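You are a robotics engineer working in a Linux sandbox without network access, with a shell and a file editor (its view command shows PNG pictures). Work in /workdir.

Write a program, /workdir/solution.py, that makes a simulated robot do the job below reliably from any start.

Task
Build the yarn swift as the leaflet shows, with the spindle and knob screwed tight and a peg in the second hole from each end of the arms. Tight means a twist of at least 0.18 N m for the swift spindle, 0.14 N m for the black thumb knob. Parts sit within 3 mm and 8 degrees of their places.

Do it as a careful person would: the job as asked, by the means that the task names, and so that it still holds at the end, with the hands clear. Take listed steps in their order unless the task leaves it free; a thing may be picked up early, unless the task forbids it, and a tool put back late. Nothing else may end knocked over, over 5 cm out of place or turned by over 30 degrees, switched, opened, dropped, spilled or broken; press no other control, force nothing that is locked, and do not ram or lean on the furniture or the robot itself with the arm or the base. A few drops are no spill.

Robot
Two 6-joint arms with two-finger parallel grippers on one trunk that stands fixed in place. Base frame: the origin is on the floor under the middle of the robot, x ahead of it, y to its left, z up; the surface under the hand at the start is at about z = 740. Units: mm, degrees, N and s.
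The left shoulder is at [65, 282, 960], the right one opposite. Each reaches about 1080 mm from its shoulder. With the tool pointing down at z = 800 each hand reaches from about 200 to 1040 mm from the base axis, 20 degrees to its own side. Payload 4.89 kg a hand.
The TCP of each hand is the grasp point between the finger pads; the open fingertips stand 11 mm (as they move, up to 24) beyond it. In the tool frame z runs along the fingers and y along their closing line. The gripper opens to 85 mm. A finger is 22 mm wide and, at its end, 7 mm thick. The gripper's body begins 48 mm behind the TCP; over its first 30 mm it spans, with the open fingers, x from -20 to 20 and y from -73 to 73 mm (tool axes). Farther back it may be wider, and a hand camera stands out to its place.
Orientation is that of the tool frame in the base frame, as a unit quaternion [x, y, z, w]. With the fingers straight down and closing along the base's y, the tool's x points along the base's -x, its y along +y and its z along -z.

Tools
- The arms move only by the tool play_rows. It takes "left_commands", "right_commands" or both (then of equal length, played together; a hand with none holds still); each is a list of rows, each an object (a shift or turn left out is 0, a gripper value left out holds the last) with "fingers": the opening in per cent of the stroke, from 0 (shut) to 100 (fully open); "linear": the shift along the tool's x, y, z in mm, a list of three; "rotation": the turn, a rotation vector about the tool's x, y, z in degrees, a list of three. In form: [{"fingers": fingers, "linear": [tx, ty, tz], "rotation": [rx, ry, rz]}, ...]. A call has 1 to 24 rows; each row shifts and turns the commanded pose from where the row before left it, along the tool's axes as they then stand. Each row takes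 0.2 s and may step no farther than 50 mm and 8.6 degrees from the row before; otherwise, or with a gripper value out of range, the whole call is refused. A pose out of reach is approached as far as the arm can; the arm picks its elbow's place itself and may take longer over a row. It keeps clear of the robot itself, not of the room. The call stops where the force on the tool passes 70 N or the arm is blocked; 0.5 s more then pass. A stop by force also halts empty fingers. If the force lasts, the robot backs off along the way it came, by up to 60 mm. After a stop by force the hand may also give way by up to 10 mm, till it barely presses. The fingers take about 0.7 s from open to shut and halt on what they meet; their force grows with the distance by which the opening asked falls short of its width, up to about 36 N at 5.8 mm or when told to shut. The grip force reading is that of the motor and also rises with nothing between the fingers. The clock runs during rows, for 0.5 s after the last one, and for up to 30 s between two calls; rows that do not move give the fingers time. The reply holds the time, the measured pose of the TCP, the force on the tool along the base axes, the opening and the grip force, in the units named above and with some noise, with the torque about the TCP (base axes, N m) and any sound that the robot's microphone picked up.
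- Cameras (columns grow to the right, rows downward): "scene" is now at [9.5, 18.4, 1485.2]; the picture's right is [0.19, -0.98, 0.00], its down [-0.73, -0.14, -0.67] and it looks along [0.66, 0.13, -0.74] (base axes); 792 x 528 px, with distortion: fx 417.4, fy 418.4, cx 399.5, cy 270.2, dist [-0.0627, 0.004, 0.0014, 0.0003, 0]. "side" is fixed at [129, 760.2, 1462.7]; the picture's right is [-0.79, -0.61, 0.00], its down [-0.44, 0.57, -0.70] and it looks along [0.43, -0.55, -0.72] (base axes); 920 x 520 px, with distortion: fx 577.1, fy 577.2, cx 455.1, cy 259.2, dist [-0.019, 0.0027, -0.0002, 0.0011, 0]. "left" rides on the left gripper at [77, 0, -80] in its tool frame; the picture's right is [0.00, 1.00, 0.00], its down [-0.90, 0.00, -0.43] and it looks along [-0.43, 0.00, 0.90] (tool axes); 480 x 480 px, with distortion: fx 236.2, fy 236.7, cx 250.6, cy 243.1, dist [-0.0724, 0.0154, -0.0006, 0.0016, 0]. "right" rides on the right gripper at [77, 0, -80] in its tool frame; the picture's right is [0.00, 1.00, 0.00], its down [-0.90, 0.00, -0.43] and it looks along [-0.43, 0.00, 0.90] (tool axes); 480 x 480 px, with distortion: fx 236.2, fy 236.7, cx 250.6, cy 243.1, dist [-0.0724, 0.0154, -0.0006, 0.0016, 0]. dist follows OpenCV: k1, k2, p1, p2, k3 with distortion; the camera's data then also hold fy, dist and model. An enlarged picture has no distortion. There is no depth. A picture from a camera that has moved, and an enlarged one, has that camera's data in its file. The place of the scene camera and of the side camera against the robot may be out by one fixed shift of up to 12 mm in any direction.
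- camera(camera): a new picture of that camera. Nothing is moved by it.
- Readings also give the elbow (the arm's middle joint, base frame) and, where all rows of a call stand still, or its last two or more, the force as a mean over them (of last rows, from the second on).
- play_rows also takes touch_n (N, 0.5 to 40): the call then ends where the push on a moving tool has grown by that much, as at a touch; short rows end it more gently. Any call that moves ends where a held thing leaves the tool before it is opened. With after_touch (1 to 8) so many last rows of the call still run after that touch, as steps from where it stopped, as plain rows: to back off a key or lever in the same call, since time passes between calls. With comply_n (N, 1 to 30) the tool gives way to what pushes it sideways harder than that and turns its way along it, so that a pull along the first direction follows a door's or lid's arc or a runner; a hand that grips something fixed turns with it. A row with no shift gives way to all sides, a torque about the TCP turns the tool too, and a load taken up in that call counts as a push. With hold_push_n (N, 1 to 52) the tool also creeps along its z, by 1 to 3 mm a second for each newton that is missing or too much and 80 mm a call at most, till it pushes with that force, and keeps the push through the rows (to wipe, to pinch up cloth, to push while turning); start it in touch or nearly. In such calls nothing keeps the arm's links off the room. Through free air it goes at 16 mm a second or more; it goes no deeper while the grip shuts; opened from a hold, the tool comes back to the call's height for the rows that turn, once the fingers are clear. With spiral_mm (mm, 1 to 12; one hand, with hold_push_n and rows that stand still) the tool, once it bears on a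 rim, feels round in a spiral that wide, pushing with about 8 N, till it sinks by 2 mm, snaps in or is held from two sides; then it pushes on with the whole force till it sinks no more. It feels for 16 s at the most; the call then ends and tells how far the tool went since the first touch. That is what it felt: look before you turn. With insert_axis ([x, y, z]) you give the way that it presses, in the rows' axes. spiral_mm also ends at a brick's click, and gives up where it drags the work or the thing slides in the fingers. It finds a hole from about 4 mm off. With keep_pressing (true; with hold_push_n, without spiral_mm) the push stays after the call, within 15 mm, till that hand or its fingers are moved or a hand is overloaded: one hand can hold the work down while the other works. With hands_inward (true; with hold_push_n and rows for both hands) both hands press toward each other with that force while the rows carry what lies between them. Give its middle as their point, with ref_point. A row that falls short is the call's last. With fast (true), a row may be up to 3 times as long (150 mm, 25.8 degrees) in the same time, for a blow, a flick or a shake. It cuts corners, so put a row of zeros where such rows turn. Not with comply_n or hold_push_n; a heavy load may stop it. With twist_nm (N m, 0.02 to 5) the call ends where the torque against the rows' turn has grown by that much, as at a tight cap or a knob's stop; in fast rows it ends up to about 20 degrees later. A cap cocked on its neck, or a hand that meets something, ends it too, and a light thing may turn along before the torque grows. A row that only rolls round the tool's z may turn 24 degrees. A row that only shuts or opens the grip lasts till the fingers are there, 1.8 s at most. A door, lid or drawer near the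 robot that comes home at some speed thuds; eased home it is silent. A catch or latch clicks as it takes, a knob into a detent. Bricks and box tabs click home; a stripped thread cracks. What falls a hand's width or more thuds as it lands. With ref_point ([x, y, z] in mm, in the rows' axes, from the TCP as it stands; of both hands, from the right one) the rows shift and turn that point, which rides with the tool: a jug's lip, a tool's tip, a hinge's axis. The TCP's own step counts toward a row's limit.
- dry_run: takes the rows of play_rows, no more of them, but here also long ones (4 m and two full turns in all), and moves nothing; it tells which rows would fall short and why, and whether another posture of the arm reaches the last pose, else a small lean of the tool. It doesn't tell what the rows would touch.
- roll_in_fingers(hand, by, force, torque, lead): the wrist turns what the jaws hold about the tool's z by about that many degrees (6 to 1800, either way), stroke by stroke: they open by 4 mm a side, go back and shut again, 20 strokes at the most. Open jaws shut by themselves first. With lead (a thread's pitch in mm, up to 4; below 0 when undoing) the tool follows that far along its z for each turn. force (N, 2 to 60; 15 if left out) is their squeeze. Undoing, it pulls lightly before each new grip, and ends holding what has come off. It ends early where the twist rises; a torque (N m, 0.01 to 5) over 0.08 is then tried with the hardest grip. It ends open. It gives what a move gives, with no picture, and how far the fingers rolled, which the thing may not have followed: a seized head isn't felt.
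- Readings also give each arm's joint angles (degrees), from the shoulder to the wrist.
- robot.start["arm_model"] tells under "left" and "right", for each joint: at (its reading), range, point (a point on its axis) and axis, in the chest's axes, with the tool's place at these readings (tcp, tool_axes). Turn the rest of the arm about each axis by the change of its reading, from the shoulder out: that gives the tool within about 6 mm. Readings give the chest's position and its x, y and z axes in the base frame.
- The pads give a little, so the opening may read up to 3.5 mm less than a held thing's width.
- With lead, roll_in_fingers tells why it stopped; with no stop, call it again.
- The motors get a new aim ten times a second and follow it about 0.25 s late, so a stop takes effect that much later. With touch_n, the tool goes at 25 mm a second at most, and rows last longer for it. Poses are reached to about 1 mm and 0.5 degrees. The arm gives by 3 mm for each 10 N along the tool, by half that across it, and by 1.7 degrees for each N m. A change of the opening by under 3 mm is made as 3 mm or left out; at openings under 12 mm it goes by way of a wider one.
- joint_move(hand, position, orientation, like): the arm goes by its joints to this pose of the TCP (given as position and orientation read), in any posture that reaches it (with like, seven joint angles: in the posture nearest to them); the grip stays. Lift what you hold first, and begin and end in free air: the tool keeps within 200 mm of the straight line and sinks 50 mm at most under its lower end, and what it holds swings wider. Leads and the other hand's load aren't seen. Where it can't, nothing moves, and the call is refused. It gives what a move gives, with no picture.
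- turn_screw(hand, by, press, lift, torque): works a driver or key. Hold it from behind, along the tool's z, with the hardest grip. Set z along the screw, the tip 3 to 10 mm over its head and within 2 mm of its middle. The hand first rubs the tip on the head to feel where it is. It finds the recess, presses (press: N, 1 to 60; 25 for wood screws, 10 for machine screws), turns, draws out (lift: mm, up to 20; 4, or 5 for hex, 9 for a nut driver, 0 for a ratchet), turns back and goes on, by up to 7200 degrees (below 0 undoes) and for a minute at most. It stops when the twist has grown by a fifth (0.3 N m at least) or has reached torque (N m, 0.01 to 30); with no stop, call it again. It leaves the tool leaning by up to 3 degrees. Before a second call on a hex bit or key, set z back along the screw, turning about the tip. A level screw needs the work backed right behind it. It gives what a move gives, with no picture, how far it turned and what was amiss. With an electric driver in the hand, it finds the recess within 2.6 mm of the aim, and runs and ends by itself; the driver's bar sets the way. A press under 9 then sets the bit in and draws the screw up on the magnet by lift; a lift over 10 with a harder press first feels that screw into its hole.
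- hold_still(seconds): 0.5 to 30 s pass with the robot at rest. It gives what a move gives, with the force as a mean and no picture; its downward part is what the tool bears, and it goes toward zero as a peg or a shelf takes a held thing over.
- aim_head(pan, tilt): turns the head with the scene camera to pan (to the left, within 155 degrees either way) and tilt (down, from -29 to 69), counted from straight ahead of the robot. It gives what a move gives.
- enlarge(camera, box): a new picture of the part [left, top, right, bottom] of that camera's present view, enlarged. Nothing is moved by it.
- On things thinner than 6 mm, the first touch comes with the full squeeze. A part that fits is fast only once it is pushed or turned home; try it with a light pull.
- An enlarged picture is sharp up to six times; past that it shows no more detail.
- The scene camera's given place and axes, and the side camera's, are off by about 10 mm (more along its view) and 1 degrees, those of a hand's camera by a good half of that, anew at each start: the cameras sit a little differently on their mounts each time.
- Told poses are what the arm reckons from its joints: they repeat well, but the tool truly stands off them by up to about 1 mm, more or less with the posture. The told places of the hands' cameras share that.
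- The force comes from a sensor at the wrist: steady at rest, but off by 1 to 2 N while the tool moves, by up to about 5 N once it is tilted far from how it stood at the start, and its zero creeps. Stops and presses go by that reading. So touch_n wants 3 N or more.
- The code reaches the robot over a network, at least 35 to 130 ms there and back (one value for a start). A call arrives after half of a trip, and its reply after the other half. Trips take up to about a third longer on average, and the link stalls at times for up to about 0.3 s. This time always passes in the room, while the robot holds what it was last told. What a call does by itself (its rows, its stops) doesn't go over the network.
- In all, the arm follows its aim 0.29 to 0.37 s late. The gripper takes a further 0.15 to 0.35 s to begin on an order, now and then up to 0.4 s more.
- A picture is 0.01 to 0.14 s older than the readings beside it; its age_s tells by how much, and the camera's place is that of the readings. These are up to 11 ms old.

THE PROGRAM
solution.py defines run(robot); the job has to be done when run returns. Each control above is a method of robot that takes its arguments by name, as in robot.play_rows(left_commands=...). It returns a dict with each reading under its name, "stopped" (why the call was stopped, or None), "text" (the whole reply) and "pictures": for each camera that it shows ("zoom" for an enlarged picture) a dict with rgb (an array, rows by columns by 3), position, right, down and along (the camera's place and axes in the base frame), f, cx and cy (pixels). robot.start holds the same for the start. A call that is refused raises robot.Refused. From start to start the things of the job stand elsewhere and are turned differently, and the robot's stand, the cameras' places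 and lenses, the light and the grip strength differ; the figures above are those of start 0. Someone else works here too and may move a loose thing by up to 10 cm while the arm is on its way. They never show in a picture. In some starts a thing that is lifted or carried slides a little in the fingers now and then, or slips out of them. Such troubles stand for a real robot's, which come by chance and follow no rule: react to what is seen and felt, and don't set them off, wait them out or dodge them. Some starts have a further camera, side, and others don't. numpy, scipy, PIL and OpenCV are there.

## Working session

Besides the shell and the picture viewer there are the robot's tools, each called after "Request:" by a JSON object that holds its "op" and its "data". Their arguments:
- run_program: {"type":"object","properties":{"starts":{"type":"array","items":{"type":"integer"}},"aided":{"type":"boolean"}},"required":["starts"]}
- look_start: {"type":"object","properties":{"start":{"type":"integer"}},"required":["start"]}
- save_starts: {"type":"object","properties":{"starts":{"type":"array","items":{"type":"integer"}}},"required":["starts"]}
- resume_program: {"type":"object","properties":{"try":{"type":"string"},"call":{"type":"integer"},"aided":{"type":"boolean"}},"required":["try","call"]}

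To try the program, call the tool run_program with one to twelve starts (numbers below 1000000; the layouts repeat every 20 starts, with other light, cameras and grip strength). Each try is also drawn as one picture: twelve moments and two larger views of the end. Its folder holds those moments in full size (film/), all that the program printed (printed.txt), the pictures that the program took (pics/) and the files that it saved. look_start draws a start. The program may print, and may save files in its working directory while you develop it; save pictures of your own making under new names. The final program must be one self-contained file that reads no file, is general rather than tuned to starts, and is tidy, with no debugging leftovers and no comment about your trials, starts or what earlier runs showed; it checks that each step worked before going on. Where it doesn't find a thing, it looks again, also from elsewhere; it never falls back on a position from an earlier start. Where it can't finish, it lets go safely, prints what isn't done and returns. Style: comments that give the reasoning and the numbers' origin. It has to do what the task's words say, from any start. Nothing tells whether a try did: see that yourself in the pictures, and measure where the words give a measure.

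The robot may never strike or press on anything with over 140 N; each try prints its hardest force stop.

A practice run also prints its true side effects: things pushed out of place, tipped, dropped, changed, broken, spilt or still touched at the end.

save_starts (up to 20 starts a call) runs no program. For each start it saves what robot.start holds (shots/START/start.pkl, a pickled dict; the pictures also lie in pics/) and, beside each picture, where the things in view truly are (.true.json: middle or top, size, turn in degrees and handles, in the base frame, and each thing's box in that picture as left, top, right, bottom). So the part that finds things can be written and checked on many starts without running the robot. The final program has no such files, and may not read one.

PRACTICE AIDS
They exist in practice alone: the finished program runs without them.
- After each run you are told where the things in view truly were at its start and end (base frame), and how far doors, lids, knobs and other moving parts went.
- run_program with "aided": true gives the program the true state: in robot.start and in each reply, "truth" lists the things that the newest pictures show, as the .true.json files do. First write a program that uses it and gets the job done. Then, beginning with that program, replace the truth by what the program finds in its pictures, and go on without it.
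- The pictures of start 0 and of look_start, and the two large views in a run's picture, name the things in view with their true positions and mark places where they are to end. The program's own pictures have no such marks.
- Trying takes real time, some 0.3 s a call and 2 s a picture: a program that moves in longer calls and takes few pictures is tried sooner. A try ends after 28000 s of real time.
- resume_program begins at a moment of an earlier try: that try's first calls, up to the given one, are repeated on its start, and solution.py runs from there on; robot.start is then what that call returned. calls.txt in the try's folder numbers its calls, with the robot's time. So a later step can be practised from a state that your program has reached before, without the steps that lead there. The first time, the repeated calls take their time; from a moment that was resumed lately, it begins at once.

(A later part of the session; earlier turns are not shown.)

Request:
{"op": "run_program", "data": {"starts": [184,185,186,187,188,189,190,191,192,193,194,195], "aided": true}}

```text
start 184: the program ran to its end; ended at 1191 s after 745 calls; force stops 0; side effects: none; picture: runs/058_start184/film.png
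truly, at the start (base frame, mm): notched swift foot middle [577.0, 71.0, 752.0], turned -180.0 degrees; swift cross foot middle [508.0, 221.0, 758.0], turned -15.0 degrees; wooden spacer middle [471.0, -400.0, 757.0], turned 170.0 degrees; nylon bearing ring middle [390.0, -301.0, 750.0], turned 23.0 degrees; brass washer middle [517.0, -267.0, 750.0], turned 63.0 degrees; pale swift arm middle [549.0, 375.0, 755.0], turned -15.0 degrees; dark swift arm middle [529.0, 298.0, 755.0], turned -15.0 degrees; yarn peg middle [651.0, -277.0, 800.0], turned -99.0 degrees; yarn peg middle [639.0, -351.0, 800.0], turned -99.0 degrees; yarn peg middle [626.0, -425.0, 800.0], turned -99.0 degrees; yarn peg middle [547.0, -412.0, 800.0], turned -99.0 degrees; swift spindle middle [572.0, -264.0, 801.0], turned -99.0 degrees; black thumb knob middle [389.0, -401.0, 756.0], turned -137.0 degrees; parts board middle [525.0, -332.0, 754.0], turned -99.0 degrees; leaflet middle [865.0, 72.0, 873.0], turned -83.0 degrees; parts board middle [529.0, 298.0, 743.0], turned -105.0 degrees
truly, at the end (base frame, mm): notched swift foot middle [575.0, -16.0, 752.0], turned 135.0 degrees; swift cross foot middle [575.0, -16.0, 752.0], turned 45.0 degrees; wooden spacer middle [575.0, -16.0, 791.0], turned 166.0 degrees; nylon bearing ring middle [574.0, -16.0, 806.0], turned 19.0 degrees; brass washer middle [574.0, -17.0, 833.0], turned 62.0 degrees; pale swift arm middle [575.0, -17.0, 820.0], turned -45.0 degrees; dark swift arm middle [575.0, -17.0, 820.0], turned 45.0 degrees; yarn peg middle [667.0, 74.0, 866.0], turned -101.0 degrees; yarn peg middle [485.0, 74.0, 866.0], turned -101.0 degrees; yarn peg middle [484.0, -107.0, 866.0], turned -101.0 degrees; yarn peg middle [665.0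, -108.0, 866.0], turned -102.0 degrees; swift spindle middle [575.0, -16.0, 796.0], turned -116.0 degrees; black thumb knob middle [575.0, -16.0, 849.0], turned -21.0 degrees; parts board middle [525.0, -332.0, 754.0], turned -99.0 degrees; parts board middle [529.0, 298.0, 743.0], turned -105.0 degrees
431 the spindle is tight at 0.48 N m
922 the thumb knob is tight at 0.36 N m
1179 done: set the four pegs

start 185: the program ran to its end; ended at 1262 s after 830 calls; force stops 0; side effects: none; picture: runs/058_start185/film.png
truly, at the start (base frame, mm): notched swift foot middle [617.0, 134.0, 752.0], turned 81.0 degrees; swift cross foot middle [595.0, 360.0, 758.0], turned 0.0 degrees; wooden spacer middle [532.0, -150.0, 757.0], turned 73.0 degrees; nylon bearing ring middle [460.0, -70.0, 750.0], turned -19.0 degrees; brass washer middle [689.0, -334.0, 744.0], turned 40.0 degrees; pale swift arm middle [595.0, 520.0, 755.0], turned 0.0 degrees; dark swift arm middle [595.0, 440.0, 755.0], turned 0.0 degrees; yarn peg middle [704.0, -96.0, 800.0], turned -85.0 degrees; yarn peg middle [710.0, -171.0, 800.0], turned -85.0 degrees; yarn peg middle [716.0, -246.0, 800.0], turned -85.0 degrees; yarn peg middle [636.0, -252.0, 800.0], turned -85.0 degrees; swift spindle middle [624.0, -103.0, 801.0], turned -85.0 degrees; black thumb knob middle [484.0, -275.0, 756.0], turned 170.0 degrees; parts board middle [595.0, -180.0, 754.0], turned -85.0 degrees; leaflet middle [911.0, 191.0, 873.0], turned -91.0 degrees; parts board middle [595.0, 440.0, 743.0], turned -90.0 degrees
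truly, at the end (base frame, mm): notched swift foot middle [555.0, 130.0, 752.0], turned 40.0 degrees; swift cross foot middle [555.0, 130.0, 752.0], turned -50.0 degrees; wooden spacer middle [555.0, 130.0, 791.0], turned 72.0 degrees; nylon bearing ring middle [555.0, 130.0, 806.0], turned 39.0 degrees; brass washer middle [555.0, 130.0, 833.0], turned 52.0 degrees; pale swift arm middle [555.0, 130.0, 820.0], turned 40.0 degrees; dark swift arm middle [555.0, 130.0, 820.0], turned -50.0 degrees; yarn peg middle [653.0, 212.0, 866.0], turned -84.0 degrees; yarn peg middle [473.0, 228.0, 866.0], turned -83.0 degrees; yarn peg middle [637.0, 31.0, 866.0], turned -84.0 degrees; yarn peg middle [456.0, 48.0, 866.0], turned -83.0 degrees; swift spindle middle [555.0, 130.0, 796.0], turned -107.0 degrees; black thumb knob middle [555.0, 130.0, 849.0], turned -71.0 degrees; parts board middle [595.0, 440.0, 743.0], turned -90.0 degrees; parts board middle [595.0, -180.0, 754.0], turned -85.0 degrees
492 the spindle is tight at 0.51 N m
689 the dark arm slipped out of the fingers; starting this step again
700 the dark arm is not in its place
1028 the thumb knob is tight at 0.26 N m
1251 done: set the four pegs

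start 186: the program ran to its end; ended at 1210 s after 769 calls; force stops 0; side effects: none; picture: runs/058_start186/film.png
truly, at the start (base frame, mm): notched swift foot middle [572.0, 147.0, 752.0], turned -23.0 degrees; swift cross foot middle [547.0, 298.0, 758.0], turned -16.0 degrees; wooden spacer middle [426.0, -376.0, 751.0], turned 88.0 degrees; nylon bearing ring middle [525.0, -215.0, 750.0], turned -39.0 degrees; brass washer middle [435.0, -173.0, 750.0], turned 90.0 degrees; pale swift arm middle [552.0, 484.0, 755.0], turned -10.0 degrees; dark swift arm middle [589.0, 384.0, 755.0], turned -1.0 degrees; yarn peg middle [702.0, -159.0, 800.0], turned -88.0 degrees; yarn peg middle [704.0, -234.0, 800.0], turned -88.0 degrees; yarn peg middle [707.0, -309.0, 800.0], turned -88.0 degrees; yarn peg middle [627.0, -312.0, 800.0], turned -88.0 degrees; swift spindle middle [622.0, -162.0, 801.0], turned -88.0 degrees; black thumb knob middle [434.0, -272.0, 756.0], turned 49.0 degrees; parts board middle [589.0, -238.0, 754.0], turned -88.0 degrees; parts board middle [589.0, 384.0, 743.0], turned -91.0 degrees; leaflet middle [922.0, 124.0, 873.0], turned -81.0 degrees
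truly, at the end (base frame, mm): notched swift foot middle [556.0, 64.0, 752.0], turned -45.0 degrees; swift cross foot middle [556.0, 64.0, 752.0], turned 45.0 degrees; wooden spacer middle [556.0, 64.0, 791.0], turned 36.0 degrees; nylon bearing ring middle [555.0, 65.0, 806.0], turned -40.0 degrees; brass washer middle [556.0, 64.0, 833.0], turned 89.0 degrees; pale swift arm middle [556.0, 64.0, 820.0], turned -47.0 degrees; dark swift arm middle [556.0, 64.0, 820.0], turned 43.0 degrees; yarn peg middle [649.0, 152.0, 866.0], turned -87.0 degrees; yarn peg middle [463.0, -24.0, 866.0], turned -87.0 degrees; yarn peg middle [644.0, -29.0, 866.0], turned -87.0 degrees; yarn peg middle [468.0, 158.0, 866.0], turned -87.0 degrees; swift spindle middle [556.0, 64.0, 796.0], turned -108.0 degrees; black thumb knob middle [556.0, 64.0, 849.0], turned 167.0 degrees; parts board middle [589.0, 384.0, 743.0], turned -91.0 degrees; parts board middle [589.0, -238.0, 754.0], turned -88.0 degrees
190 the cross foot stopped 11 mm short; trying again
210 the cross foot stopped 10 mm short; trying again
475 the spindle is tight at 0.46 N m
954 the thumb knob is tight at 0.34 N m
1199 done: set the four pegs

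start 187: the program ran to its end; ended at 1321 s after 866 calls; force stops 0; side effects: none; picture: runs/058_start187/film.png
truly, at the start (base frame, mm): notched swift foot middle [604.0, -18.0, 752.0], turned -140.0 degrees; swift cross foot middle [595.0, 210.0, 758.0], turned 0.0 degrees; wooden spacer middle [491.0, -452.0, 757.0], turned 75.0 degrees; nylon bearing ring middle [424.0, -282.0, 748.0], turned -79.0 degrees; brass washer middle [426.0, -409.0, 747.0], turned -52.0 degrees; pale swift arm middle [551.0, 390.0, 755.0], turned 173.0 degrees; dark swift arm middle [595.0, 290.0, 755.0], turned 0.0 degrees; yarn peg middle [710.0, -275.0, 800.0], turned -90.0 degrees; yarn peg middle [710.0, -350.0, 800.0], turned -90.0 degrees; yarn peg middle [710.0, -425.0, 800.0], turned -90.0 degrees; yarn peg middle [630.0, -425.0, 800.0], turned -90.0 degrees; swift spindle middle [630.0, -275.0, 801.0], turned -90.0 degrees; black thumb knob middle [616.0, -381.0, 756.0], turned -156.0 degrees; parts board middle [595.0, -350.0, 754.0], turned -90.0 degrees; parts board middle [595.0, 290.0, 743.0], turned -90.0 degrees; leaflet middle [930.0, 52.0, 873.0], turned -81.0 degrees
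truly, at the end (base frame, mm): notched swift foot middle [554.0, -10.0, 752.0], turned -137.0 degrees; swift cross foot middle [554.0, -10.0, 752.0], turned -47.0 degrees; wooden spacer middle [555.0, -10.0, 791.0], turned 71.0 degrees; nylon bearing ring middle [554.0, -10.0, 806.0], turned -52.0 degrees; brass washer middle [555.0, -10.0, 833.0], turned -50.0 degrees; pale swift arm middle [555.0, -10.0, 820.0], turned -138.0 degrees; dark swift arm middle [554.0, -10.0, 820.0], turned -47.0 degrees; yarn peg middle [650.0, 76.0, 866.0], turned -90.0 degrees; yarn peg middle [467.0, 83.0, 866.0], turned -90.0 degrees; yarn peg middle [642.0, -103.0, 866.0], turned -90.0 degrees; yarn peg middle [460.0, -96.0, 866.0], turned -90.0 degrees; swift spindle middle [554.0, -10.0, 796.0], turned -108.0 degrees; black thumb knob middle [554.0, -10.0, 849.0], turned -21.0 degrees; parts board middle [595.0, -350.0, 754.0], turned -90.0 degrees; parts board middle [595.0, 290.0, 743.0], turned -90.0 degrees
493 the spindle is tight at 0.40 N m
725 the right arm cannot reach its pose; starting this step again
746 the right arm cannot reach its pose; starting this step again
1008 the thumb knob is tight at 0.31 N m
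1310 done: set the four pegs

start 188: the program ran to its end; ended at 1223 s after 785 calls; force stops 0; side effects: none; picture: runs/058_start188/film.png
truly, at the start (base frame, mm): notched swift foot middle [649.0, 153.0, 752.0], turned -145.0 degrees; swift cross foot middle [645.0, 310.0, 758.0], turned 0.0 degrees; wooden spacer middle [576.0, -383.0, 754.0], turned 105.0 degrees; nylon bearing ring middle [488.0, -225.0, 750.0], turned 44.0 degrees; brass washer middle [561.0, -257.0, 750.0], turned -13.0 degrees; pale swift arm middle [621.0, 524.0, 754.0], turned -14.0 degrees; dark swift arm middle [645.0, 390.0, 755.0], turned 0.0 degrees; yarn peg middle [751.0, -168.0, 800.0], turned -89.0 degrees; yarn peg middle [753.0, -243.0, 800.0], turned -89.0 degrees; yarn peg middle [754.0, -318.0, 800.0], turned -89.0 degrees; yarn peg middle [674.0, -320.0, 800.0], turned -89.0 degrees; swift spindle middle [671.0, -170.0, 801.0], turned -89.0 degrees; black thumb knob middle [518.0, -318.0, 756.0], turned -25.0 degrees; parts board middle [638.0, -246.0, 754.0], turned -89.0 degrees; parts board middle [645.0, 390.0, 743.0], turned -90.0 degrees
truly, at the end (base frame, mm): notched swift foot middle [604.0, 51.0, 752.0], turned -140.0 degrees; swift cross foot middle [604.0, 51.0, 752.0], turned -49.0 degrees; wooden spacer middle [603.0, 51.0, 791.0], turned 104.0 degrees; nylon bearing ring middle [604.0, 51.0, 806.0], turned 43.0 degrees; brass washer middle [604.0, 52.0, 833.0], turned -14.0 degrees; pale swift arm middle [604.0, 51.0, 820.0], turned 40.0 degrees; dark swift arm middle [604.0, 51.0, 820.0], turned -50.0 degrees; yarn peg middle [703.0, 132.0, 866.0], turned -89.0 degrees; yarn peg middle [523.0, 150.0, 866.0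], turned -89.0 degrees; yarn peg middle [506.0, -31.0, 866.0], turned -88.0 degrees; yarn peg middle [686.0, -48.0, 866.0], turned -88.0 degrees; swift spindle middle [604.0, 51.0, 796.0], turned -112.0 degrees; black thumb knob middle [604.0, 51.0, 849.0], turned 95.0 degrees; parts board middle [645.0, 390.0, 743.0], turned -90.0 degrees; parts board middle [638.0, -246.0, 754.0], turned -89.0 degrees
498 the spindle is tight at 0.45 N m
967 the thumb knob is tight at 0.35 N m
1211 done: set the four pegs

start 189: the program ran to its end; ended at 1257 s after 807 calls; force stops 0; side effects: none; picture: runs/058_start189/film.png
truly, at the start (base frame, mm): notched swift foot middle [647.0, 196.0, 752.0], turned -107.0 degrees; swift cross foot middle [642.0, 417.0, 758.0], turned -4.0 degrees; wooden spacer middle [537.0, -114.0, 757.0], turned -158.0 degrees; nylon bearing ring middle [678.0, -29.0, 748.0], turned 80.0 degrees; brass washer middle [479.0, -21.0, 744.0], turned -116.0 degrees; pale swift arm middle [655.0, 577.0, 755.0], turned -4.0 degrees; dark swift arm middle [649.0, 497.0, 755.0], turned -4.0 degrees; yarn peg middle [763.0, -86.0, 800.0], turned -91.0 degrees; yarn peg middle [762.0, -161.0, 800.0], turned -91.0 degrees; yarn peg middle [761.0, -236.0, 800.0], turned -91.0 degrees; yarn peg middle [681.0, -235.0, 800.0], turned -91.0 degrees; swift spindle middle [683.0, -85.0, 801.0], turned -91.0 degrees; black thumb knob middle [482.0, -245.0, 755.0], turned 145.0 degrees; parts board middle [647.0, -159.0, 754.0], turned -91.0 degrees; parts board middle [649.0, 497.0, 743.0], turned -94.0 degrees
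truly, at the end (base frame, mm): notched swift foot middle [595.0, 169.0, 752.0], turned -152.0 degrees; swift cross foot middle [595.0, 169.0, 752.0], turned -61.0 degrees; wooden spacer middle [595.0, 170.0, 791.0], turned -165.0 degrees; nylon bearing ring middle [595.0, 169.0, 806.0], turned 7.0 degrees; brass washer middle [595.0, 169.0, 833.0], turned -101.0 degrees; pale swift arm middle [594.0, 169.0, 820.0], turned 28.0 degrees; dark swift arm middle [594.0, 169.0, 820.0], turned -61.0 degrees; yarn peg middle [532.0, 280.0, 866.0], turned -91.0 degrees; yarn peg middle [708.0, 229.0, 866.0], turned -46.0 degrees; yarn peg middle [481.0, 109.0, 866.0], turned -105.0 degrees; yarn peg middle [657.0, 57.0, 866.0], turned -99.0 degrees; swift spindle middle [595.0, 169.0, 796.0], turned -120.0 degrees; black thumb knob middle [595.0, 169.0, 849.0], turned -100.0 degrees; parts board middle [649.0, 497.0, 743.0], turned -94.0 degrees
486 the spindle is tight at 0.39 N m
956 the thumb knob is tight at 0.31 N m
1246 done: set the four pegs

start 190: the program ran to its end; ended at 1214 s after 788 calls; force stops 0; side effects: none; picture: runs/058_start190/film.png
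truly, at the start (base frame, mm): notched swift foot middle [779.0, -111.0, 752.0], turned 23.0 degrees; swift cross foot middle [773.0, 190.0, 756.0], turned 5.0 degrees; wooden spacer middle [704.0, -251.0, 757.0], turned -138.0 degrees; nylon bearing ring middle [707.0, -320.0, 750.0], turned 77.0 degrees; brass washer middle [650.0, -477.0, 748.0], turned 163.0 degrees; pale swift arm middle [720.0, 391.0, 755.0], turned 6.0 degrees; dark swift arm middle [729.0, 312.0, 755.0], turned 6.0 degrees; yarn peg middle [860.0, -275.0, 800.0], turned -90.0 degrees; yarn peg middle [860.0, -350.0, 800.0], turned -90.0 degrees; yarn peg middle [860.0, -425.0, 800.0], turned -90.0 degrees; yarn peg middle [780.0, -425.0, 800.0], turned -90.0 degrees; swift spindle middle [780.0, -275.0, 801.0], turned -90.0 degrees; black thumb knob middle [579.0, -447.0, 754.0], turned 137.0 degrees; parts board middle [729.0, 312.0, 743.0], turned -84.0 degrees; parts board middle [745.0, -350.0, 754.0], turned -90.0 degrees
truly, at the end (base frame, mm): notched swift foot middle [700.0, 2.0, 752.0], turned 40.0 degrees; swift cross foot middle [700.0, 2.0, 752.0], turned -49.0 degrees; wooden spacer middle [701.0, 2.0, 791.0], turned -141.0 degrees; nylon bearing ring middle [700.0, 1.0, 806.0], turned 74.0 degrees; brass washer middle [700.0, 2.0, 833.0], turned -168.0 degrees; pale swift arm middle [700.0, 2.0, 820.0], turned 39.0 degrees; dark swift arm middle [700.0, 2.0, 820.0], turned -50.0 degrees; yarn peg middle [800.0, 82.0, 866.0], turned -57.0 degrees; yarn peg middle [618.0, 100.0, 866.0], turned -77.0 degrees; yarn peg middle [782.0, -97.0, 866.0], turned -90.0 degrees; yarn peg middle [600.0, -79.0, 866.0], turned -91.0 degrees; swift spindle middle [700.0, 2.0, 796.0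], turned -116.0 degrees; black thumb knob middle [700.0, 2.0, 849.0], turned -107.0 degrees; parts board middle [745.0, -350.0, 754.0], turned -90.0 degrees; parts board middle [729.0, 312.0, 743.0], turned -84.0 degrees
444 the spindle is tight at 0.49 N m
674 the brass washer slipped out of the fingers; starting this step again
684 the brass washer is not in its place
954 the thumb knob is tight at 0.39 N m
1203 done: set the four pegs

start 191: the program ran to its end; ended at 1232 s after 758 calls; force stops 0; side effects: none; picture: runs/058_start191/film.png
truly, at the start (base frame, mm): notched swift foot middle [726.0, 231.0, 752.0], turned -4.0 degrees; swift cross foot middle [759.0, 365.0, 757.0], turned 157.0 degrees; wooden spacer middle [596.0, -125.0, 757.0], turned -164.0 degrees; nylon bearing ring middle [592.0, -63.0, 750.0], turned -12.0 degrees; brass washer middle [593.0, -282.0, 744.0], turned 98.0 degrees; pale swift arm middle [760.0, 623.0, 753.0], turned 6.0 degrees; dark swift arm middle [745.0, 490.0, 755.0], turned 0.0 degrees; yarn peg middle [849.0, -63.0, 800.0], turned -97.0 degrees; yarn peg middle [839.0, -138.0, 800.0], turned -97.0 degrees; yarn peg middle [830.0, -212.0, 800.0], turned -97.0 degrees; yarn peg middle [751.0, -202.0, 800.0], turned -97.0 degrees; swift spindle middle [769.0, -53.0, 801.0], turned -97.0 degrees; black thumb knob middle [608.0, -211.0, 756.0], turned -3.0 degrees; parts board middle [745.0, 490.0, 743.0], turned -90.0 degrees; parts board middle [725.0, -123.0, 754.0], turned -97.0 degrees
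truly, at the end (base frame, mm): notched swift foot middle [673.0, 139.0, 752.0], turned -47.0 degrees; swift cross foot middle [673.0, 139.0, 752.0], turned -136.0 degrees; wooden spacer middle [672.0, 139.0, 791.0], turned -167.0 degrees; nylon bearing ring middle [672.0, 139.0, 806.0], turned -18.0 degrees; brass washer middle [673.0, 140.0, 833.0], turned 96.0 degrees; pale swift arm middle [673.0, 140.0, 820.0], turned -49.0 degrees; dark swift arm middle [673.0, 140.0, 820.0], turned 41.0 degrees; yarn peg middle [770.0, 224.0, 866.0], turned -56.0 degrees; yarn peg middle [589.0, 237.0, 866.0], turned -101.0 degrees; yarn peg middle [757.0, 43.0, 866.0], turned -101.0 degrees; yarn peg middle [577.0, 55.0, 866.0], turned -99.0 degrees; swift spindle middle [673.0, 139.0, 796.0], turned -122.0 degrees; black thumb knob middle [673.0, 139.0, 849.0], turned 113.0 degrees; parts board middle [745.0, 490.0, 743.0], turned -90.0 degrees
461 the spindle is tight at 0.48 N m
528 the nylon ring is no longer where it was seen; starting this step again
973 the thumb knob is tight at 0.32 N m
1220 done: set the four pegs

start 192: the program ran to its end; ended at 1180 s after 768 calls; force stops 0; side effects: none; picture: runs/058_start192/film.png
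truly, at the start (base frame, mm): notched swift foot middle [698.0, 4.0, 752.0], turned -156.0 degrees; swift cross foot middle [678.0, 193.0, 758.0], turned 165.0 degrees; wooden spacer middle [572.0, -407.0, 757.0], turned 160.0 degrees; nylon bearing ring middle [633.0, -297.0, 750.0], turned -95.0 degrees; brass washer middle [547.0, -460.0, 750.0], turned 81.0 degrees; pale swift arm middle [688.0, 368.0, 755.0], turned -5.0 degrees; dark swift arm middle [682.0, 288.0, 755.0], turned -5.0 degrees; yarn peg middle [810.0, -275.0, 800.0], turned -90.0 degrees; yarn peg middle [810.0, -350.0, 800.0], turned -90.0 degrees; yarn peg middle [810.0, -425.0, 800.0], turned -90.0 degrees; yarn peg middle [730.0, -425.0, 800.0], turned -90.0 degrees; swift spindle middle [730.0, -275.0, 801.0], turned -90.0 degrees; black thumb knob middle [719.0, -479.0, 753.0], turned 35.0 degrees; parts board middle [695.0, -350.0, 754.0], turned -90.0 degrees; parts board middle [682.0, 288.0, 743.0], turned -95.0 degrees
truly, at the end (base frame, mm): notched swift foot middle [652.0, -37.0, 752.0], turned -137.0 degrees; swift cross foot middle [652.0, -37.0, 752.0], turned 134.0 degrees; wooden spacer middle [651.0, -38.0, 791.0], turned 159.0 degrees; nylon bearing ring middle [652.0, -37.0, 806.0], turned -96.0 degrees; brass washer middle [652.0, -37.0, 833.0], turned 80.0 degrees; pale swift arm middle [652.0, -37.0, 820.0], turned 43.0 degrees; dark swift arm middle [652.0, -37.0, 820.0], turned -47.0 degrees; yarn peg middle [747.0, 50.0, 866.0], turned -90.0 degrees; yarn peg middle [565.0, 57.0, 866.0], turned -90.0 degrees; yarn peg middle [739.0, -131.0, 866.0], turned -90.0 degrees; yarn peg middle [558.0, -124.0, 866.0], turned -91.0 degrees; swift spindle middle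 [652.0, -37.0, 796.0], turned -111.0 degrees; black thumb knob middle [652.0, -37.0, 849.0], turned 115.0 degrees; parts board middle [695.0, -350.0, 754.0], turned -90.0 degrees; parts board middle [682.0, 288.0, 743.0], turned -95.0 degrees
452 the spindle is tight at 0.50 N m
468 the spacer is no longer where it was seen; starting this step again
938 the thumb knob is tight at 0.33 N m
1169 done: set the four pegs

start 193: the program ran to its end; ended at 1235 s after 768 calls; force stops 0; side effects: none; picture: runs/058_start193/film.png
truly, at the start (base frame, mm): notched swift foot middle [669.0, -61.0, 752.0], turned 96.0 degrees; swift cross foot middle [589.0, 188.0, 758.0], turned 11.0 degrees; wooden spacer middle [612.0, -389.0, 757.0], turned 164.0 degrees; nylon bearing ring middle [482.0, -320.0, 749.0], turned 122.0 degrees; brass washer middle [576.0, -217.0, 744.0], turned -102.0 degrees; pale swift arm middle [675.0, 423.0, 753.0], turned 2.0 degrees; dark swift arm middle [626.0, 291.0, 755.0], turned -2.0 degrees; yarn peg middle [760.0, -275.0, 800.0], turned -90.0 degrees; yarn peg middle [760.0, -350.0, 800.0], turned -90.0 degrees; yarn peg middle [760.0, -425.0, 800.0], turned -90.0 degrees; yarn peg middle [680.0, -425.0, 800.0], turned -90.0 degrees; swift spindle middle [680.0, -275.0, 801.0], turned -90.0 degrees; black thumb knob middle [538.0, -456.0, 756.0], turned 39.0 degrees; parts board middle [645.0, -350.0, 754.0], turned -90.0 degrees; parts board middle [626.0, 291.0, 743.0], turned -92.0 degrees; leaflet middle [962.0, 76.0, 873.0], turned -92.0 degrees
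truly, at the end (base frame, mm): notched swift foot middle [603.0, -38.0, 752.0], turned 132.0 degrees; swift cross foot middle [603.0, -37.0, 752.0], turned 43.0 degrees; wooden spacer middle [603.0, -37.0, 791.0], turned 163.0 degrees; nylon bearing ring middle [603.0, -38.0, 806.0], turned 118.0 degrees; brass washer middle [603.0, -37.0, 833.0], turned 167.0 degrees; pale swift arm middle [603.0, -37.0, 820.0], turned -48.0 degrees; dark swift arm middle [603.0, -37.0, 820.0], turned 42.0 degrees; yarn peg middle [699.0, 48.0, 866.0], turned -90.0 degrees; yarn peg middle [517.0, 58.0, 866.0], turned -79.0 degrees; yarn peg middle [508.0, -122.0, 866.0], turned -75.0 degrees; yarn peg middle [689.0, -133.0, 866.0], turned -90.0 degrees; swift spindle middle [603.0, -38.0, 796.0], turned -106.0 degrees; black thumb knob middle [603.0, -38.0, 849.0], turned 154.0 degrees; parts board middle [645.0, -350.0, 754.0], turned -90.0 degrees; parts board middle [626.0, 291.0, 743.0], turned -92.0 degrees
447 the spindle is tight at 0.53 N m
549 the nylon ring stopped 49 mm short; trying again
971 the thumb knob is tight at 0.34 N m
1224 done: set the four pegs

start 194: the program ran to its end; ended at 1195 s after 771 calls; force stops 0; side effects: none; picture: runs/058_start194/film.png
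truly, at the start (base frame, mm): notched swift foot middle [563.0, 96.0, 752.0], turned -112.0 degrees; swift cross foot middle [599.0, 312.0, 758.0], turned 0.0 degrees; wooden spacer middle [476.0, -340.0, 757.0], turned -14.0 degrees; nylon bearing ring middle [554.0, -133.0, 750.0], turned 147.0 degrees; brass washer middle [423.0, -261.0, 744.0], turned 87.0 degrees; pale swift arm middle [598.0, 472.0, 755.0], turned 0.0 degrees; dark swift arm middle [598.0, 392.0, 755.0], turned 0.0 degrees; yarn peg middle [710.0, -175.0, 800.0], turned -90.0 degrees; yarn peg middle [710.0, -250.0, 800.0], turned -90.0 degrees; yarn peg middle [710.0, -325.0, 800.0], turned -90.0 degrees; yarn peg middle [630.0, -325.0, 800.0], turned -90.0 degrees; swift spindle middle [630.0, -175.0, 801.0], turned -90.0 degrees; black thumb knob middle [531.0, -343.0, 756.0], turned -82.0 degrees; parts board middle [595.0, -250.0, 754.0], turned -90.0 degrees; parts board middle [598.0, 392.0, 743.0], turned -90.0 degrees; leaflet middle [924.0, 175.0, 873.0], turned -82.0 degrees
truly, at the end (base frame, mm): notched swift foot middle [555.0, 51.0, 752.0], turned -172.0 degrees; swift cross foot middle [555.0, 51.0, 752.0], turned -81.0 degrees; wooden spacer middle [555.0, 50.0, 791.0], turned -54.0 degrees; nylon bearing ring middle [555.0, 50.0, 806.0], turned 116.0 degrees; brass washer middle [555.0, 51.0, 833.0], turned 57.0 degrees; pale swift arm middle [555.0, 51.0, 820.0], turned 8.0 degrees; dark swift arm middle [555.0, 51.0, 820.0], turned -81.0 degrees; yarn peg middle [535.0, 178.0, 866.0], turned -90.0 degrees; yarn peg middle [682.0, 69.0, 866.0], turned -90.0 degrees; yarn peg middle [575.0, -76.0, 866.0], turned -90.0 degrees; yarn peg middle [428.0, 32.0, 866.0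], turned -90.0 degrees; swift spindle middle [555.0, 51.0, 796.0], turned -149.0 degrees; black thumb knob middle [555.0, 51.0, 849.0], turned -3.0 degrees; parts board middle [598.0, 392.0, 743.0], turned -90.0 degrees; parts board middle [595.0, -250.0, 754.0], turned -90.0 degrees
453 the spindle is tight at 0.48 N m
902 the thumb knob is tight at 0.41 N m
1184 done: set the four pegs

start 195: the program ran to its end; ended at 1224 s after 794 calls; force stops 0; side effects: none; picture: runs/058_start195/film.png
truly, at the start (base frame, mm): notched swift foot middle [661.0, 119.0, 752.0], turned -70.0 degrees; swift cross foot middle [616.0, 350.0, 758.0], turned -10.0 degrees; wooden spacer middle [481.0, -191.0, 756.0], turned 11.0 degrees; nylon bearing ring middle [611.0, -70.0, 748.0], turned 157.0 degrees; brass washer middle [514.0, -125.0, 750.0], turned 102.0 degrees; pale swift arm middle [644.0, 507.0, 755.0], turned -10.0 degrees; dark swift arm middle [630.0, 429.0, 755.0], turned -10.0 degrees; yarn peg middle [760.0, -125.0, 800.0], turned -90.0 degrees; yarn peg middle [760.0, -200.0, 800.0], turned -90.0 degrees; yarn peg middle [760.0, -275.0, 800.0], turned -90.0 degrees; yarn peg middle [680.0, -275.0, 800.0], turned -90.0 degrees; swift spindle middle [680.0, -125.0, 801.0], turned -90.0 degrees; black thumb knob middle [589.0, -267.0, 756.0], turned -169.0 degrees; parts board middle [645.0, -200.0, 754.0], turned -90.0 degrees; parts board middle [630.0, 429.0, 743.0], turned -100.0 degrees; leaflet middle [951.0, 210.0, 873.0], turned -89.0 degrees
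truly, at the end (base frame, mm): notched swift foot middle [606.0, 102.0, 752.0], turned -47.0 degrees; swift cross foot middle [606.0, 102.0, 752.0], turned 44.0 degrees; wooden spacer middle [605.0, 102.0, 791.0], turned 7.0 degrees; nylon bearing ring middle [605.0, 102.0, 806.0], turned 122.0 degrees; brass washer middle [606.0, 102.0, 833.0], turned 99.0 degrees; pale swift arm middle [605.0, 102.0, 820.0], turned -49.0 degrees; dark swift arm middle [605.0, 102.0, 820.0], turned 41.0 degrees; yarn peg middle [701.0, 187.0, 866.0], turned -47.0 degrees; yarn peg middle [522.0, 199.0, 866.0], turned -90.0 degrees; yarn peg middle [689.0, 5.0, 866.0], turned -90.0 degrees; yarn peg middle [509.0, 17.0, 866.0], turned -90.0 degrees; swift spindle middle [606.0, 102.0, 796.0], turned -110.0 degrees; black thumb knob middle [606.0, 102.0, 849.0], turned -53.0 degrees; parts board middle [630.0, 429.0, 743.0], turned -100.0 degrees; parts board middle [645.0, -200.0, 754.0], turned -90.0 degrees
250 the spindle stopped 16 mm short; trying again
261 the spindle stopped 16 mm short; trying again
456 the spindle is tight at 0.48 N m
920 the thumb knob is tight at 0.33 N m
1213 done: set the four pegs
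```

```bash
cd /workdir && grep -n "cannot reach" -B14 -A6 runs/058_start187/log.txt | cut -c1-260 | head -90; cat src/d_hand.py
```

```text
194- 686.5 c426        lower 832.0 off [-0.2  0.   0.1]  [-0.3 -0.6 -1.1]
195- 690.2 c427        lower 815.0 off [-0.1 -0.   1. ]  [-0.3 -0.2 -1.3]
196- 691.7 c428        lower 811.0 off [-0.6  0.   0.8]  [-0.2 -0.1 -0.3]
197- 697.9 c434   fit#70 is_seated dark arm q 0.48 [553.2 -10.9 811.2] tilt 0.7 yaw 133.4 d [-0.6 -0.1 -2.8] | ERR [0.2 0.2 0.1] tilt 0 dyaw 0.4
198- 697.9 c434 >>> done: fit the dark arm
199- 711.7 c440     spot peg 800 ['0.87@710,-351', '0.86@710,-275', '0.83@709,-426', '0.81@630,-426', '0.22@733,-435']
200- 711.7 c440     spot brass washer 748 ['0.40@425,-410']
201- 711.7 c440     spot thumb knob 753 ['0.50@603,-381', '0.26@641,-429', '0.19@622,-272', '0.17@681,-428', '0.16@689,-344']
202- 711.7 c440   survey#71 right [ 604.5 -350.2 1070.4]
203- 717.3 c444   fit#72 measure_disc brass washer q 0.48 [ 425.3 -409.   744.6] tilt 0.0 yaw 0.0 d [-0.   0.8  1.6] | ERR [-0.7 -0.   2.1] tilt 17
204- 717.3 c444   fit#73 measure_disc brass washer q 0.60 [ 427.3 -409.   744.4] tilt 16.0 yaw -0.1 d [1.9 0.8 1.4] | ERR [0.  0.  1.7] tilt 17
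205- 717.3 c444   fit#74 measure_disc brass washer q 0.60 [ 427.2 -409.   744.4] tilt 16.0 yaw -0.1 d [ 1.9  0.1 -0.1] | ERR [0.  0.  1.8] tilt 17
206- 717.3 c444   grasp right brass washer [ 427.2 -409.   744.4] tilt 16.0 yaw -0.1 tool yaw -0 pitch -26 open 40 room 8.0
207- 721.7 c447   fit#75 pick brass washer q 0.71 [ 426.4 -409.1  744.4] tilt 16.0 yaw -0.1 d [-0.8 -0.2  0. ] | ERR [-0.8 -0.2  1.8] tilt 17
208: 724.6 c450 >>> the right arm cannot reach its pose; starting this step again
209- 732.4 c455     spot peg 800 ['0.85@710,-351', '0.84@710,-275', '0.81@630,-426', '0.73@710,-426', '0.24@734,-265']
210- 732.4 c455     spot brass washer 748 ['0.45@426,-409']
211- 732.4 c455     spot thumb knob 753 ['0.48@603,-381', '0.26@680,-428', '0.25@641,-428', '0.20@622,-271']
212- 732.4 c455   survey#76 right [ 604.9 -350.7 1070.1]
213- 737.8 c459   fit#77 measure_disc brass washer q 0.48 [ 425.3 -409.1  744.1] tilt 0.0 yaw 0.0 d [-0.2  0.3  1.1] | ERR [-0.7 -0.1  1.6] tilt 17
214- 737.8 c459   fit#78 measure_disc brass washer q 0.60 [ 427.2 -409.   744. ] tilt 15.9 yaw -0.1 d [1.6 0.4 0.7] | ERR [-0.1 -0.1  1.4] tilt 17
215- 737.8 c459   fit#79 measure_disc brass washer q 0.60 [ 427.2 -409.1  744.1] tilt 15.9 yaw -0.1 d [ 1.8  0.1 -0.1] | ERR [-0.1 -0.1  1.4] tilt 17
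216- 737.8 c459   grasp right brass washer [ 427.2 -409.1  744.1] tilt 15.9 yaw -0.1 tool yaw 23 pitch -35 open 40 room 8.0
217- 742.6 c462   fit#80 pick brass washer q 0.67 [ 426.7 -408.9  744.1] tilt 15.9 yaw -0.1 d [-0.4  0.1  0. ] | ERR [-0.5  0.   1.4] tilt 17
218: 745.5 c465 >>> the right arm cannot reach its pose; starting this step again
219- 753.3 c470     spot peg 800 ['0.86@710,-351', '0.85@710,-276', '0.80@630,-426', '0.78@710,-426', '0.23@735,-265']
220- 753.3 c470     spot brass washer 748 ['0.49@425,-410']
221- 753.3 c470     spot thumb knob 753 ['0.50@613,-382', '0.27@680,-428', '0.23@641,-428', '0.19@622,-272', '0.17@653,-266']
222- 753.3 c470   survey#81 right [ 605.3 -349.8 1069.5]
223- 758.8 c474   fit#82 measure_disc brass washer q 0.48 [ 425.4 -409.1  744.1] tilt 0.0 yaw 0.0 d [-0.1  0.7  1.1] | ERR [-0.6 -0.1  1.6] tilt 17
224- 758.8 c474   fit#83 measure_disc brass washer q 0.61 [ 427.3 -409.1  744. ] tilt 16.4 yaw -0.0 d [1.8 0.8 0.9] | ERR [ 0.  -0.1  1.3] tilt 17

# --------------------------------------------------------------------- hands

STROKE = 85.0  # full opening of the fingers
# Balls round the fingers, the body with its camera, and the wrist: (distance behind the TCP, radius).
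HAND_BALLS = (10, 55), (100, 100), (240, 90)


def reach(opening):
    """How far the fingertips stand beyond the TCP; they swing on 57 mm links."""
    return 24.1 - 57.15 + np.sqrt(57.15 ** 2 - (opening / 2 - 6) ** 2)


def hand_boxes(opening):
    """The gripper as boxes (x from, x to, |y| up to, z up to) in the tool frame."""
    half, tip = opening / 2, reach(opening)
    return [(-11, 11, half + 7, tip),        # pads, and what they close on
            (-11, 11, half + 13, tip - 7),   # their carriers
            (-15, 15, half + 34, tip - 42),  # knuckles
            (-20, 20, 73, -45),              # body
            (-54, 98, 22, -76),              # cable block and camera
            (-36, 36, 40, -95),              # flange
            (-70, 70, 70, -180)]             # wrist


def clearance(tool, boxes, points):
    """Least distance of any point from the boxes; below 0 where they overlap."""
    x, y, z = tool.inverse().points(points).T
    return min(np.max([x0 - x, x - x1, np.abs(y) - y1, z - z1], axis=0).min() for x0, x1, y1, z1 in boxes)


def yaw_of(tool):
    return heading(-tool.R[:, 0])


def backed(tool, distance):
    return tool.shifted(-tool.axis * distance)


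def between(start, end, step, swing=8.0):
    """Poses along the straight way from start to end.

    The yaw runs through 0 and never through 180, where the wrist's last joint
    has its limit.  8 degrees a row stays under the 8.6 that a row may turn.
    """
    yaws = yaw_of(start), yaw_of(end)
    leans = [turn(-Z * yaw) @ pose.R for yaw, pose in zip(yaws, (start, end))]
    change = turn_of(leans[0].T @ leans[1])
    count = int(np.ceil(max(np.linalg.norm(end.p - start.p) / step,
                            (np.linalg.norm(change) + abs(yaws[1] - yaws[0])) / swing, 1)))
    return [Pose(start.p + (end.p - start.p) * k,
                 turn(Z * (yaws[0] + (yaws[1] - yaws[0]) * k)) @ leans[0] @ turn(change * k))
            for k in np.linspace(0, 1, count + 1)]


def rows_along(poses):
    steps = [a.inverse() @ b for a, b in zip(poses, poses[1:])]
    return [{"linear": step.p.tolist(), "rotation": turn_of(step.R).tolist()} for step in steps]


class Hand:
    """One arm with its gripper and camera."""

    def __init__(self, robot, side):
        self.robot, self.side = robot, side
        self.outward = 1 if side == "left" else -1
        self.base = np.array([60.0, 420.0 * self.outward, 960.0])  # where the arm's first two axes meet
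        self.mount = np.zeros(6)
        self.part = self.held = None  # what it holds, and that part's pose in the tool frame
        self.origin = None            # where that part lay, and the yaw at which it was taken
        self.level = None             # the height to which that part was last sent
        self.read(robot.hold_still(seconds=0.5))
        self.lens = self.view()
        self.eye = self.pose.inverse() @ self.lens.told

    def read(self, reply):
        self.pose = Pose(np.array(reply[self.side + "_position"], float),
                         Rotation.from_quat(reply[self.side + "_orientation"]).as_matrix())
        self.width = float(reply[self.side + "_width"])
        self.force = np.array(reply[self.side + "_contact_force"], float)
        self.torque = np.array(reply[self.side + "_torque"], float)
        self.joints = [float(angle) for angle in reply[self.side + "_joint angles"]]

    def play(self, rows, **options):
        """Plays rows; tells whether the touch or twist that was asked for ended them."""
        for k in range(0, len(rows), 24):
            reply = self.robot.play_rows(**{self.side + "_commands": rows[k:k + 24]}, **options)
            self.read(reply)
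            why = reply["stopped"]
            if self.part and (self.width < 3 or why and "left the tool" in why):
                name, self.part = self.part.name, None
                raise Slipped(f"the {name} slipped out of the fingers")
            if why and ("touch_n" in options or "twist_nm" in options):
                return True
            if why:
                raise Trouble(f"the {self.side} arm {why}")
        return False

    def go(self, target, step=None, **options):
        """Goes straight to a pose.  Two rows of rest let the lagging arm arrive before a picture is taken."""
        step = step or (30.0 if self.part else 45.0)
        return self.play(rows_along(between(self.pose, target, step)) + ([] if options else [{}, {}]), **options)

    def settle(self, target):
        """Goes to a pose, and corrects for the millimetre that a move lands off."""
        for _ in range(3):
            self.go(target, 10.0)
            if np.linalg.norm(self.pose.p - target.p) < 0.6:
                return
        if np.linalg.norm(self.pose.p - target.p) > 2.5:
            raise Trouble(f"the {self.side} arm cannot reach its pose")

    def land(self, goal, slack):
        """Lowers the held part onto a point in free air, to within `slack` along that pose's x and y.

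        The arm goes toward its commanded pose by whole millimetres from where it
        stands, and strays by 0.2 mm in each call.  So a joint move first sets the
        commanded pose outright, and the hand then makes small round trips until it
        has strayed onto it.
        """
        over = self.pose.shifted((goal.p - self.load.p) * [1, 1, 0])
        self.level = self.load.p[2]
        try:
            self.read(self.robot.joint_move(hand=self.side, position=over.p.tolist(), like=self.joints,
                                            orientation=Rotation.from_matrix(over.R).as_quat().tolist()))
        except self.robot.Refused:
            self.go(over)
        self.lower(goal.p[2], 4.0)
        for _ in range(40):
            if (np.abs(goal.inverse().points(self.load.p)[:2]) < slack).all():
                return
            self.play([{"linear": (self.pose.R.T @ way).tolist()}
                       for way in ((0, 0, 4), (4, 4, 2), (-4, -4, -2), (0, 0, -4))])

    def lower(self, z, step, **options):
        """Takes the part that has been landed straight down, or up, to a height."""
        touched = self.go(self.pose.shifted(Z * (z - self.level)), step, **options)
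        self.level = self.load.p[2] if touched else z
        return touched

    def feel(self):
        """The mean force at rest, which is steady to about 0.3 N."""
        self.play([{}] * 4)
        return self.force

    @property
    def load(self):
        return self.pose @ self.held

    def overreach(self, tool):
        """The level shift by which a pose lies too far out; zero if it is in reach.

        From the arm's model: two links of 817 mm in all, one of 100 that stands
        133 to the side, and the wrist 242 behind the TCP.  The links are taken
        27 mm shorter, so that the arm is never quite stretched.
        """
        way = backed(tool, 242).p - self.base
        limit = np.hypot(np.sqrt(max(805 ** 2 - way[2] ** 2, 0)) + 85, 133)
        way[2] = 0
        return unit(way) * max(np.linalg.norm(way) - limit, 0)

    def swing(self, centre, angle, shift=0 * Z, step=8.0):
        """Rows that turn the tool about the vertical through `centre` and shift it, `step` degrees or mm each."""
        shares = np.linspace(0, 1, int(np.ceil(max(abs(angle), np.linalg.norm(shift)) / step)) + 1)
        local = self.pose.shifted(-centre)
        return rows_along([upright(centre + shift * k, angle * k) @ local for k in shares])

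    def roll(self, yaw, step=23.0):
        """Rows that roll a downward tool to that yaw; such rows may turn 24 degrees."""
        angle = yaw_of(self.pose) - yaw
        count = int(np.ceil(abs(angle) / step)) or 1
        return [{"rotation": [0, 0, angle / count]}] * count

    def open(self, opening=STROKE):
        self.part = None
        self.play([{"fingers": min(100.0, 100 * opening / STROKE)}])

    def shut(self):
        self.play([{"fingers": 0}])

    def take(self, part, pose):
        """Notes a part in the shut fingers, which have drawn a long one into line."""
        self.part, self.held, self.origin = part, self.pose.inverse() @ pose, (pose, yaw_of(self.pose))
        if part.tall:
            pads, flat = Z * reach(self.width), np.array([1, 0, 1])
            twist = turn(np.degrees(np.cross(self.held.axis, unit(self.held.axis * flat))))
            self.held = Pose(pads + twist @ (self.held.p - pads) * flat, twist @ self.held.R)

    def view(self, at=None, size=None):
        """A whole picture, or an enlarged one about `size` mm wide round a point."""
        if at is None:
            return View(self.robot.camera(camera=self.side)["pictures"][self.side], self.mount)
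        q = (self.pose @ self.eye @ Pose(self.mount[:3], turn(self.mount[3:]))).inverse().points(at)
        side = self.lens.rgb.shape[0]
        # Past six times, an enlargement shows nothing more.
        half = np.clip(self.lens.focal[0] * size / max(q[2], 1.0), side / 6, side - 2) / 2
        u, v = np.clip(self.lens.pixels(q), half, side - half)
        box = [int(u - half), int(v - half), int(u + half), int(v + half)]
        return View(self.robot.enlarge(camera=self.side, box=box)["pictures"]["zoom"], self.mount)

    def view_of(self, part, pose):
        """A picture that suits the part: whole for a bar, enlarged otherwise."""
        if not part.round:
            return self.view()
        return self.view(pose.points(Z * part.height * 0.6), 60 + part.length * (1.0 if pose.tilt > 45 else 0.5))

    def boxes(self):
        """The gripper's boxes, and one round what it holds."""
        boxes = hand_boxes(self.width)
        if self.part:
            x, y, z = self.held.points(self.part.body()).T
            boxes.append((x.min(), x.max(), np.abs(y).max(), z.max()))
        return boxes

    def holding_pose(self, goal, yaw):
        """The tool pose that puts the held part at `goal`, the tool's yaw near `yaw`.

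        A round part may be spun about its axis at will, a bar by half turns.
        """
        spin = wrap(heading(goal.R.T @ turn(Z * yaw) @ Y) - heading(self.held.R.T @ Y))
        spin = spin if self.part.round else 180 * round(spin / 180)
        return goal @ upright((0, 0, 0), spin) @ self.held.inverse()

    def measure_grip(self):
        """Measures how a bar or disc sits in the fingers; it can slide and pivot on the pads."""
        part, pads = self.part, backed(self.pose, 8 - reach(self.width))
        view = self.view_of(part, self.load)
        # One view confuses the tool's x with its z; what slides does so mainly
        # downward.  The flat pads leave it no tilt toward either of them.
        spread = (2.5 if part.round else 1.5, 2, 7, 0, 9, 0 if part.round else 1.5)
        pose, quality = fit(part, [view], self.load, spread, pads, effort=5000)
        if quality < 0.4 or np.linalg.norm(pose.p - self.load.p) > 5:
            wide = fit(part, [view], self.load, np.multiply(spread, (3, 1, 2.3, 1, 2, 1)), pads, effort=20000)
            pose, quality = wide if wide[1] > quality + 0.04 else (pose, quality)
        if quality < 0.25:
            raise Trouble(f"the {part.name} does not sit in the fingers as it should")
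        self.held = self.pose.inverse() @ pose

    def measure_slide(self):
        """Notes if a spindle or peg has slid far between the pads, so that it is carried high enough."""
        end, known = self.part.lower_end(42), self.load
        view = self.view(known.points(Z * 5), 110)
        stayed, slid = (fit(end, [view], known.moved(-Z * slide), (1.5, 1.5, spread, 1.5, 3, 0),
                            Pose(known.points(Z * 55), facing(view, known.p[None], known.R[None])[0]), effort=4000)
                        for slide, spread in ((2, 6), (35, 27)))
        if slid[1] > stayed[1] + 0.1:
            self.held = self.pose.inverse() @ slid[0]
```

```bash
cd /workdir && sed -n 446,468p runs/058_start187/calls.txt | cut -c1-400; sed -n 224,240p runs/058_start187/log.txt | cut -c1-250; grep -l "cannot reach" runs/0[3-5]*/log.txt; ls dev
```

```text
446 721.7 s play_rows
447 721.8 s enlarge
448 722.9 s play_rows
449 723.8 s play_rows
450 724.6 s play_rows
451 725.9 s play_rows
452 728.6 s play_rows
453 730.1 s play_rows
454 732.4 s play_rows
455 732.5 s camera
456 736.0 s play_rows
457 736.1 s enlarge
458 737.8 s play_rows
459 737.9 s enlarge
460 740.7 s play_rows
461 742.6 s play_rows
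462 742.7 s enlarge
463 743.7 s play_rows
464 744.6 s play_rows
465 745.5 s play_rows
466 746.8 s play_rows
467 749.5 s play_rows
468 751.0 s play_rows
 758.8 c474   fit#83 measure_disc brass washer q 0.61 [ 427.3 -409.1  744. ] tilt 16.4 yaw -0.0 d [1.8 0.8 0.9] | ERR [ 0.  -0.1  1.3] tilt 17
 758.8 c474   fit#84 measure_disc brass washer q 0.61 [ 427.3 -409.1  744. ] tilt 16.4 yaw -0.0 d [ 1.9  0.  -0.1] | ERR [ 0.  -0.1  1.3] tilt 17
 758.8 c474   grasp right brass washer [ 427.3 -409.1  744. ] tilt 16.4 yaw -0.0 tool yaw 0 pitch -6 open 40 room 8.0
 763.4 c477   fit#85 pick brass washer q 0.65 [ 427.2 -409.2  744. ] tilt 16.4 yaw -0.0 d [-0.1 -0.1  0. ] | ERR [-0.1 -0.2  1.3] tilt 17
 769.4 c481   shut w 23.9 [ 423.7 -409.5  771.1]
 775.4 c484   fit#86 measure_grip brass washer q 0.59 [598.7 -10.9 874.7] tilt 1.3 yaw 0.1 d [ 0.3 -0.3 -0.2] | ERR [-0.4  0.1  0.2] tilt 1
 775.4 c484   held [-0.8 -0.2 27.4] axis [11.4  0.1]
 775.4 c485   fit#87 check dark arm q 0.69 [553.4 -11.1 811. ] tilt 0.0 yaw 133.4 d [ 0.1 -0.2  0. ] | ERR [ 0.4 -0.1  0. ] tilt 0 dyaw 0.4
 775.4 c486   fit#88 aim rod's tip q 0.41 [553.8 -10.6 850. ] tilt 0.0 yaw 0.0 d [0.4 0.5 0. ] | ERR [-0.2 -0.6]
 783.5 c491        land off [ 0.13 -0.17 -0.46] calls 4
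 786.8 c492        lower 841.0 off [-0.6  0.3  0.4]  [-1.  -0.4 -0.2]
 787.9 c493        lower 833.0 off [ 0.4  0.  -0.2]  [-0.5 -1.2  0.7]
 789.4 c494        lower 829.0 off [0.2 0.3 0.6]  [-0.3 -0.4 -0.4]
 797.1 c501   fit#89 is_seated brass washer q 0.54 [554.1 -10.3 829.5] tilt 0.0 yaw 0.0 d [ 0.8  0.8 -2.5] | ERR [ 0.1 -0.3  1. ] tilt 0
 797.1 c501 >>> done: slide on the washer
 801.7 c504     spot peg 800 ['0.86@710,-351', '0.85@710,-275', '0.81@630,-426', '0.79@710,-426', '0.24@734,-265']
 801.7 c504     spot thumb knob 753 ['0.48@604,-381', '0.28@681,-428', '0.24@640,-428', '0.17@623,-271', '0.16@706,-271']
runs/048_start67/log.txt
runs/052_start103/log.txt
runs/052_start114/log.txt
runs/054_start140/log.txt
runs/058_start187/log.txt
askew.py
base0.py
base1.py
bias.py
c1.py
col.py
drop.py
ds.py
e1.py
e2.py
e20.py
e21.py
e22.py
e23.py
e3.py
e30.py
e31.py
e32.py
e4.py
e5.py
e6.py
e7.py
ed.py
edit1.py
edit2.py
edit3.py
fallen.pkl
ft.py
fv.py
g.py
gb.py
gb2.py
gb3.py
gb4.py
geo.py
kn1.py
kn2.py
kn3.py
m1.py
m1a.py
m2.py
m2a.py
mix.py
mk4.py
mkset.py
ml1.py
ml2.py
ml3.py
ml4.py
p1.py
p1_body.py
p2.py
p2_body.py
p3.py
p3_body.py
p4.py
p4_body.py
p5.py
p5_body.py
p6.py
p6_body.py
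p7.py
p7_body.py
p8.py
p8_body.py
p9.py
p9_body.py
pegtrace.py
pg.py
pg2.py
pu.py
pu_body.py
q1.py
q1_body.py
q2.py
q2_body.py
q3.py
q3_body.py
rl.py
s1.py
s1_body.py
sh1.py
sh2.py
sp1.py
sv.py
t1.py
t1_body.py
t2.py
t2_body.py
t3.py
t3_body.py
t4.py
t5.py
t6.py
tw.py
tw2.py
upside.py
upside_body.py
vt.py
w1.py
w10.py
w11.py
w12.py
w13.py
w14.py
w15.py
w16.py
w17.py
w2.py
w3.py
w4.py
w5.py
w6.py
w7.py
w8.py
w9.py
x1.py
x2.py
xl.py
xlib.py
```

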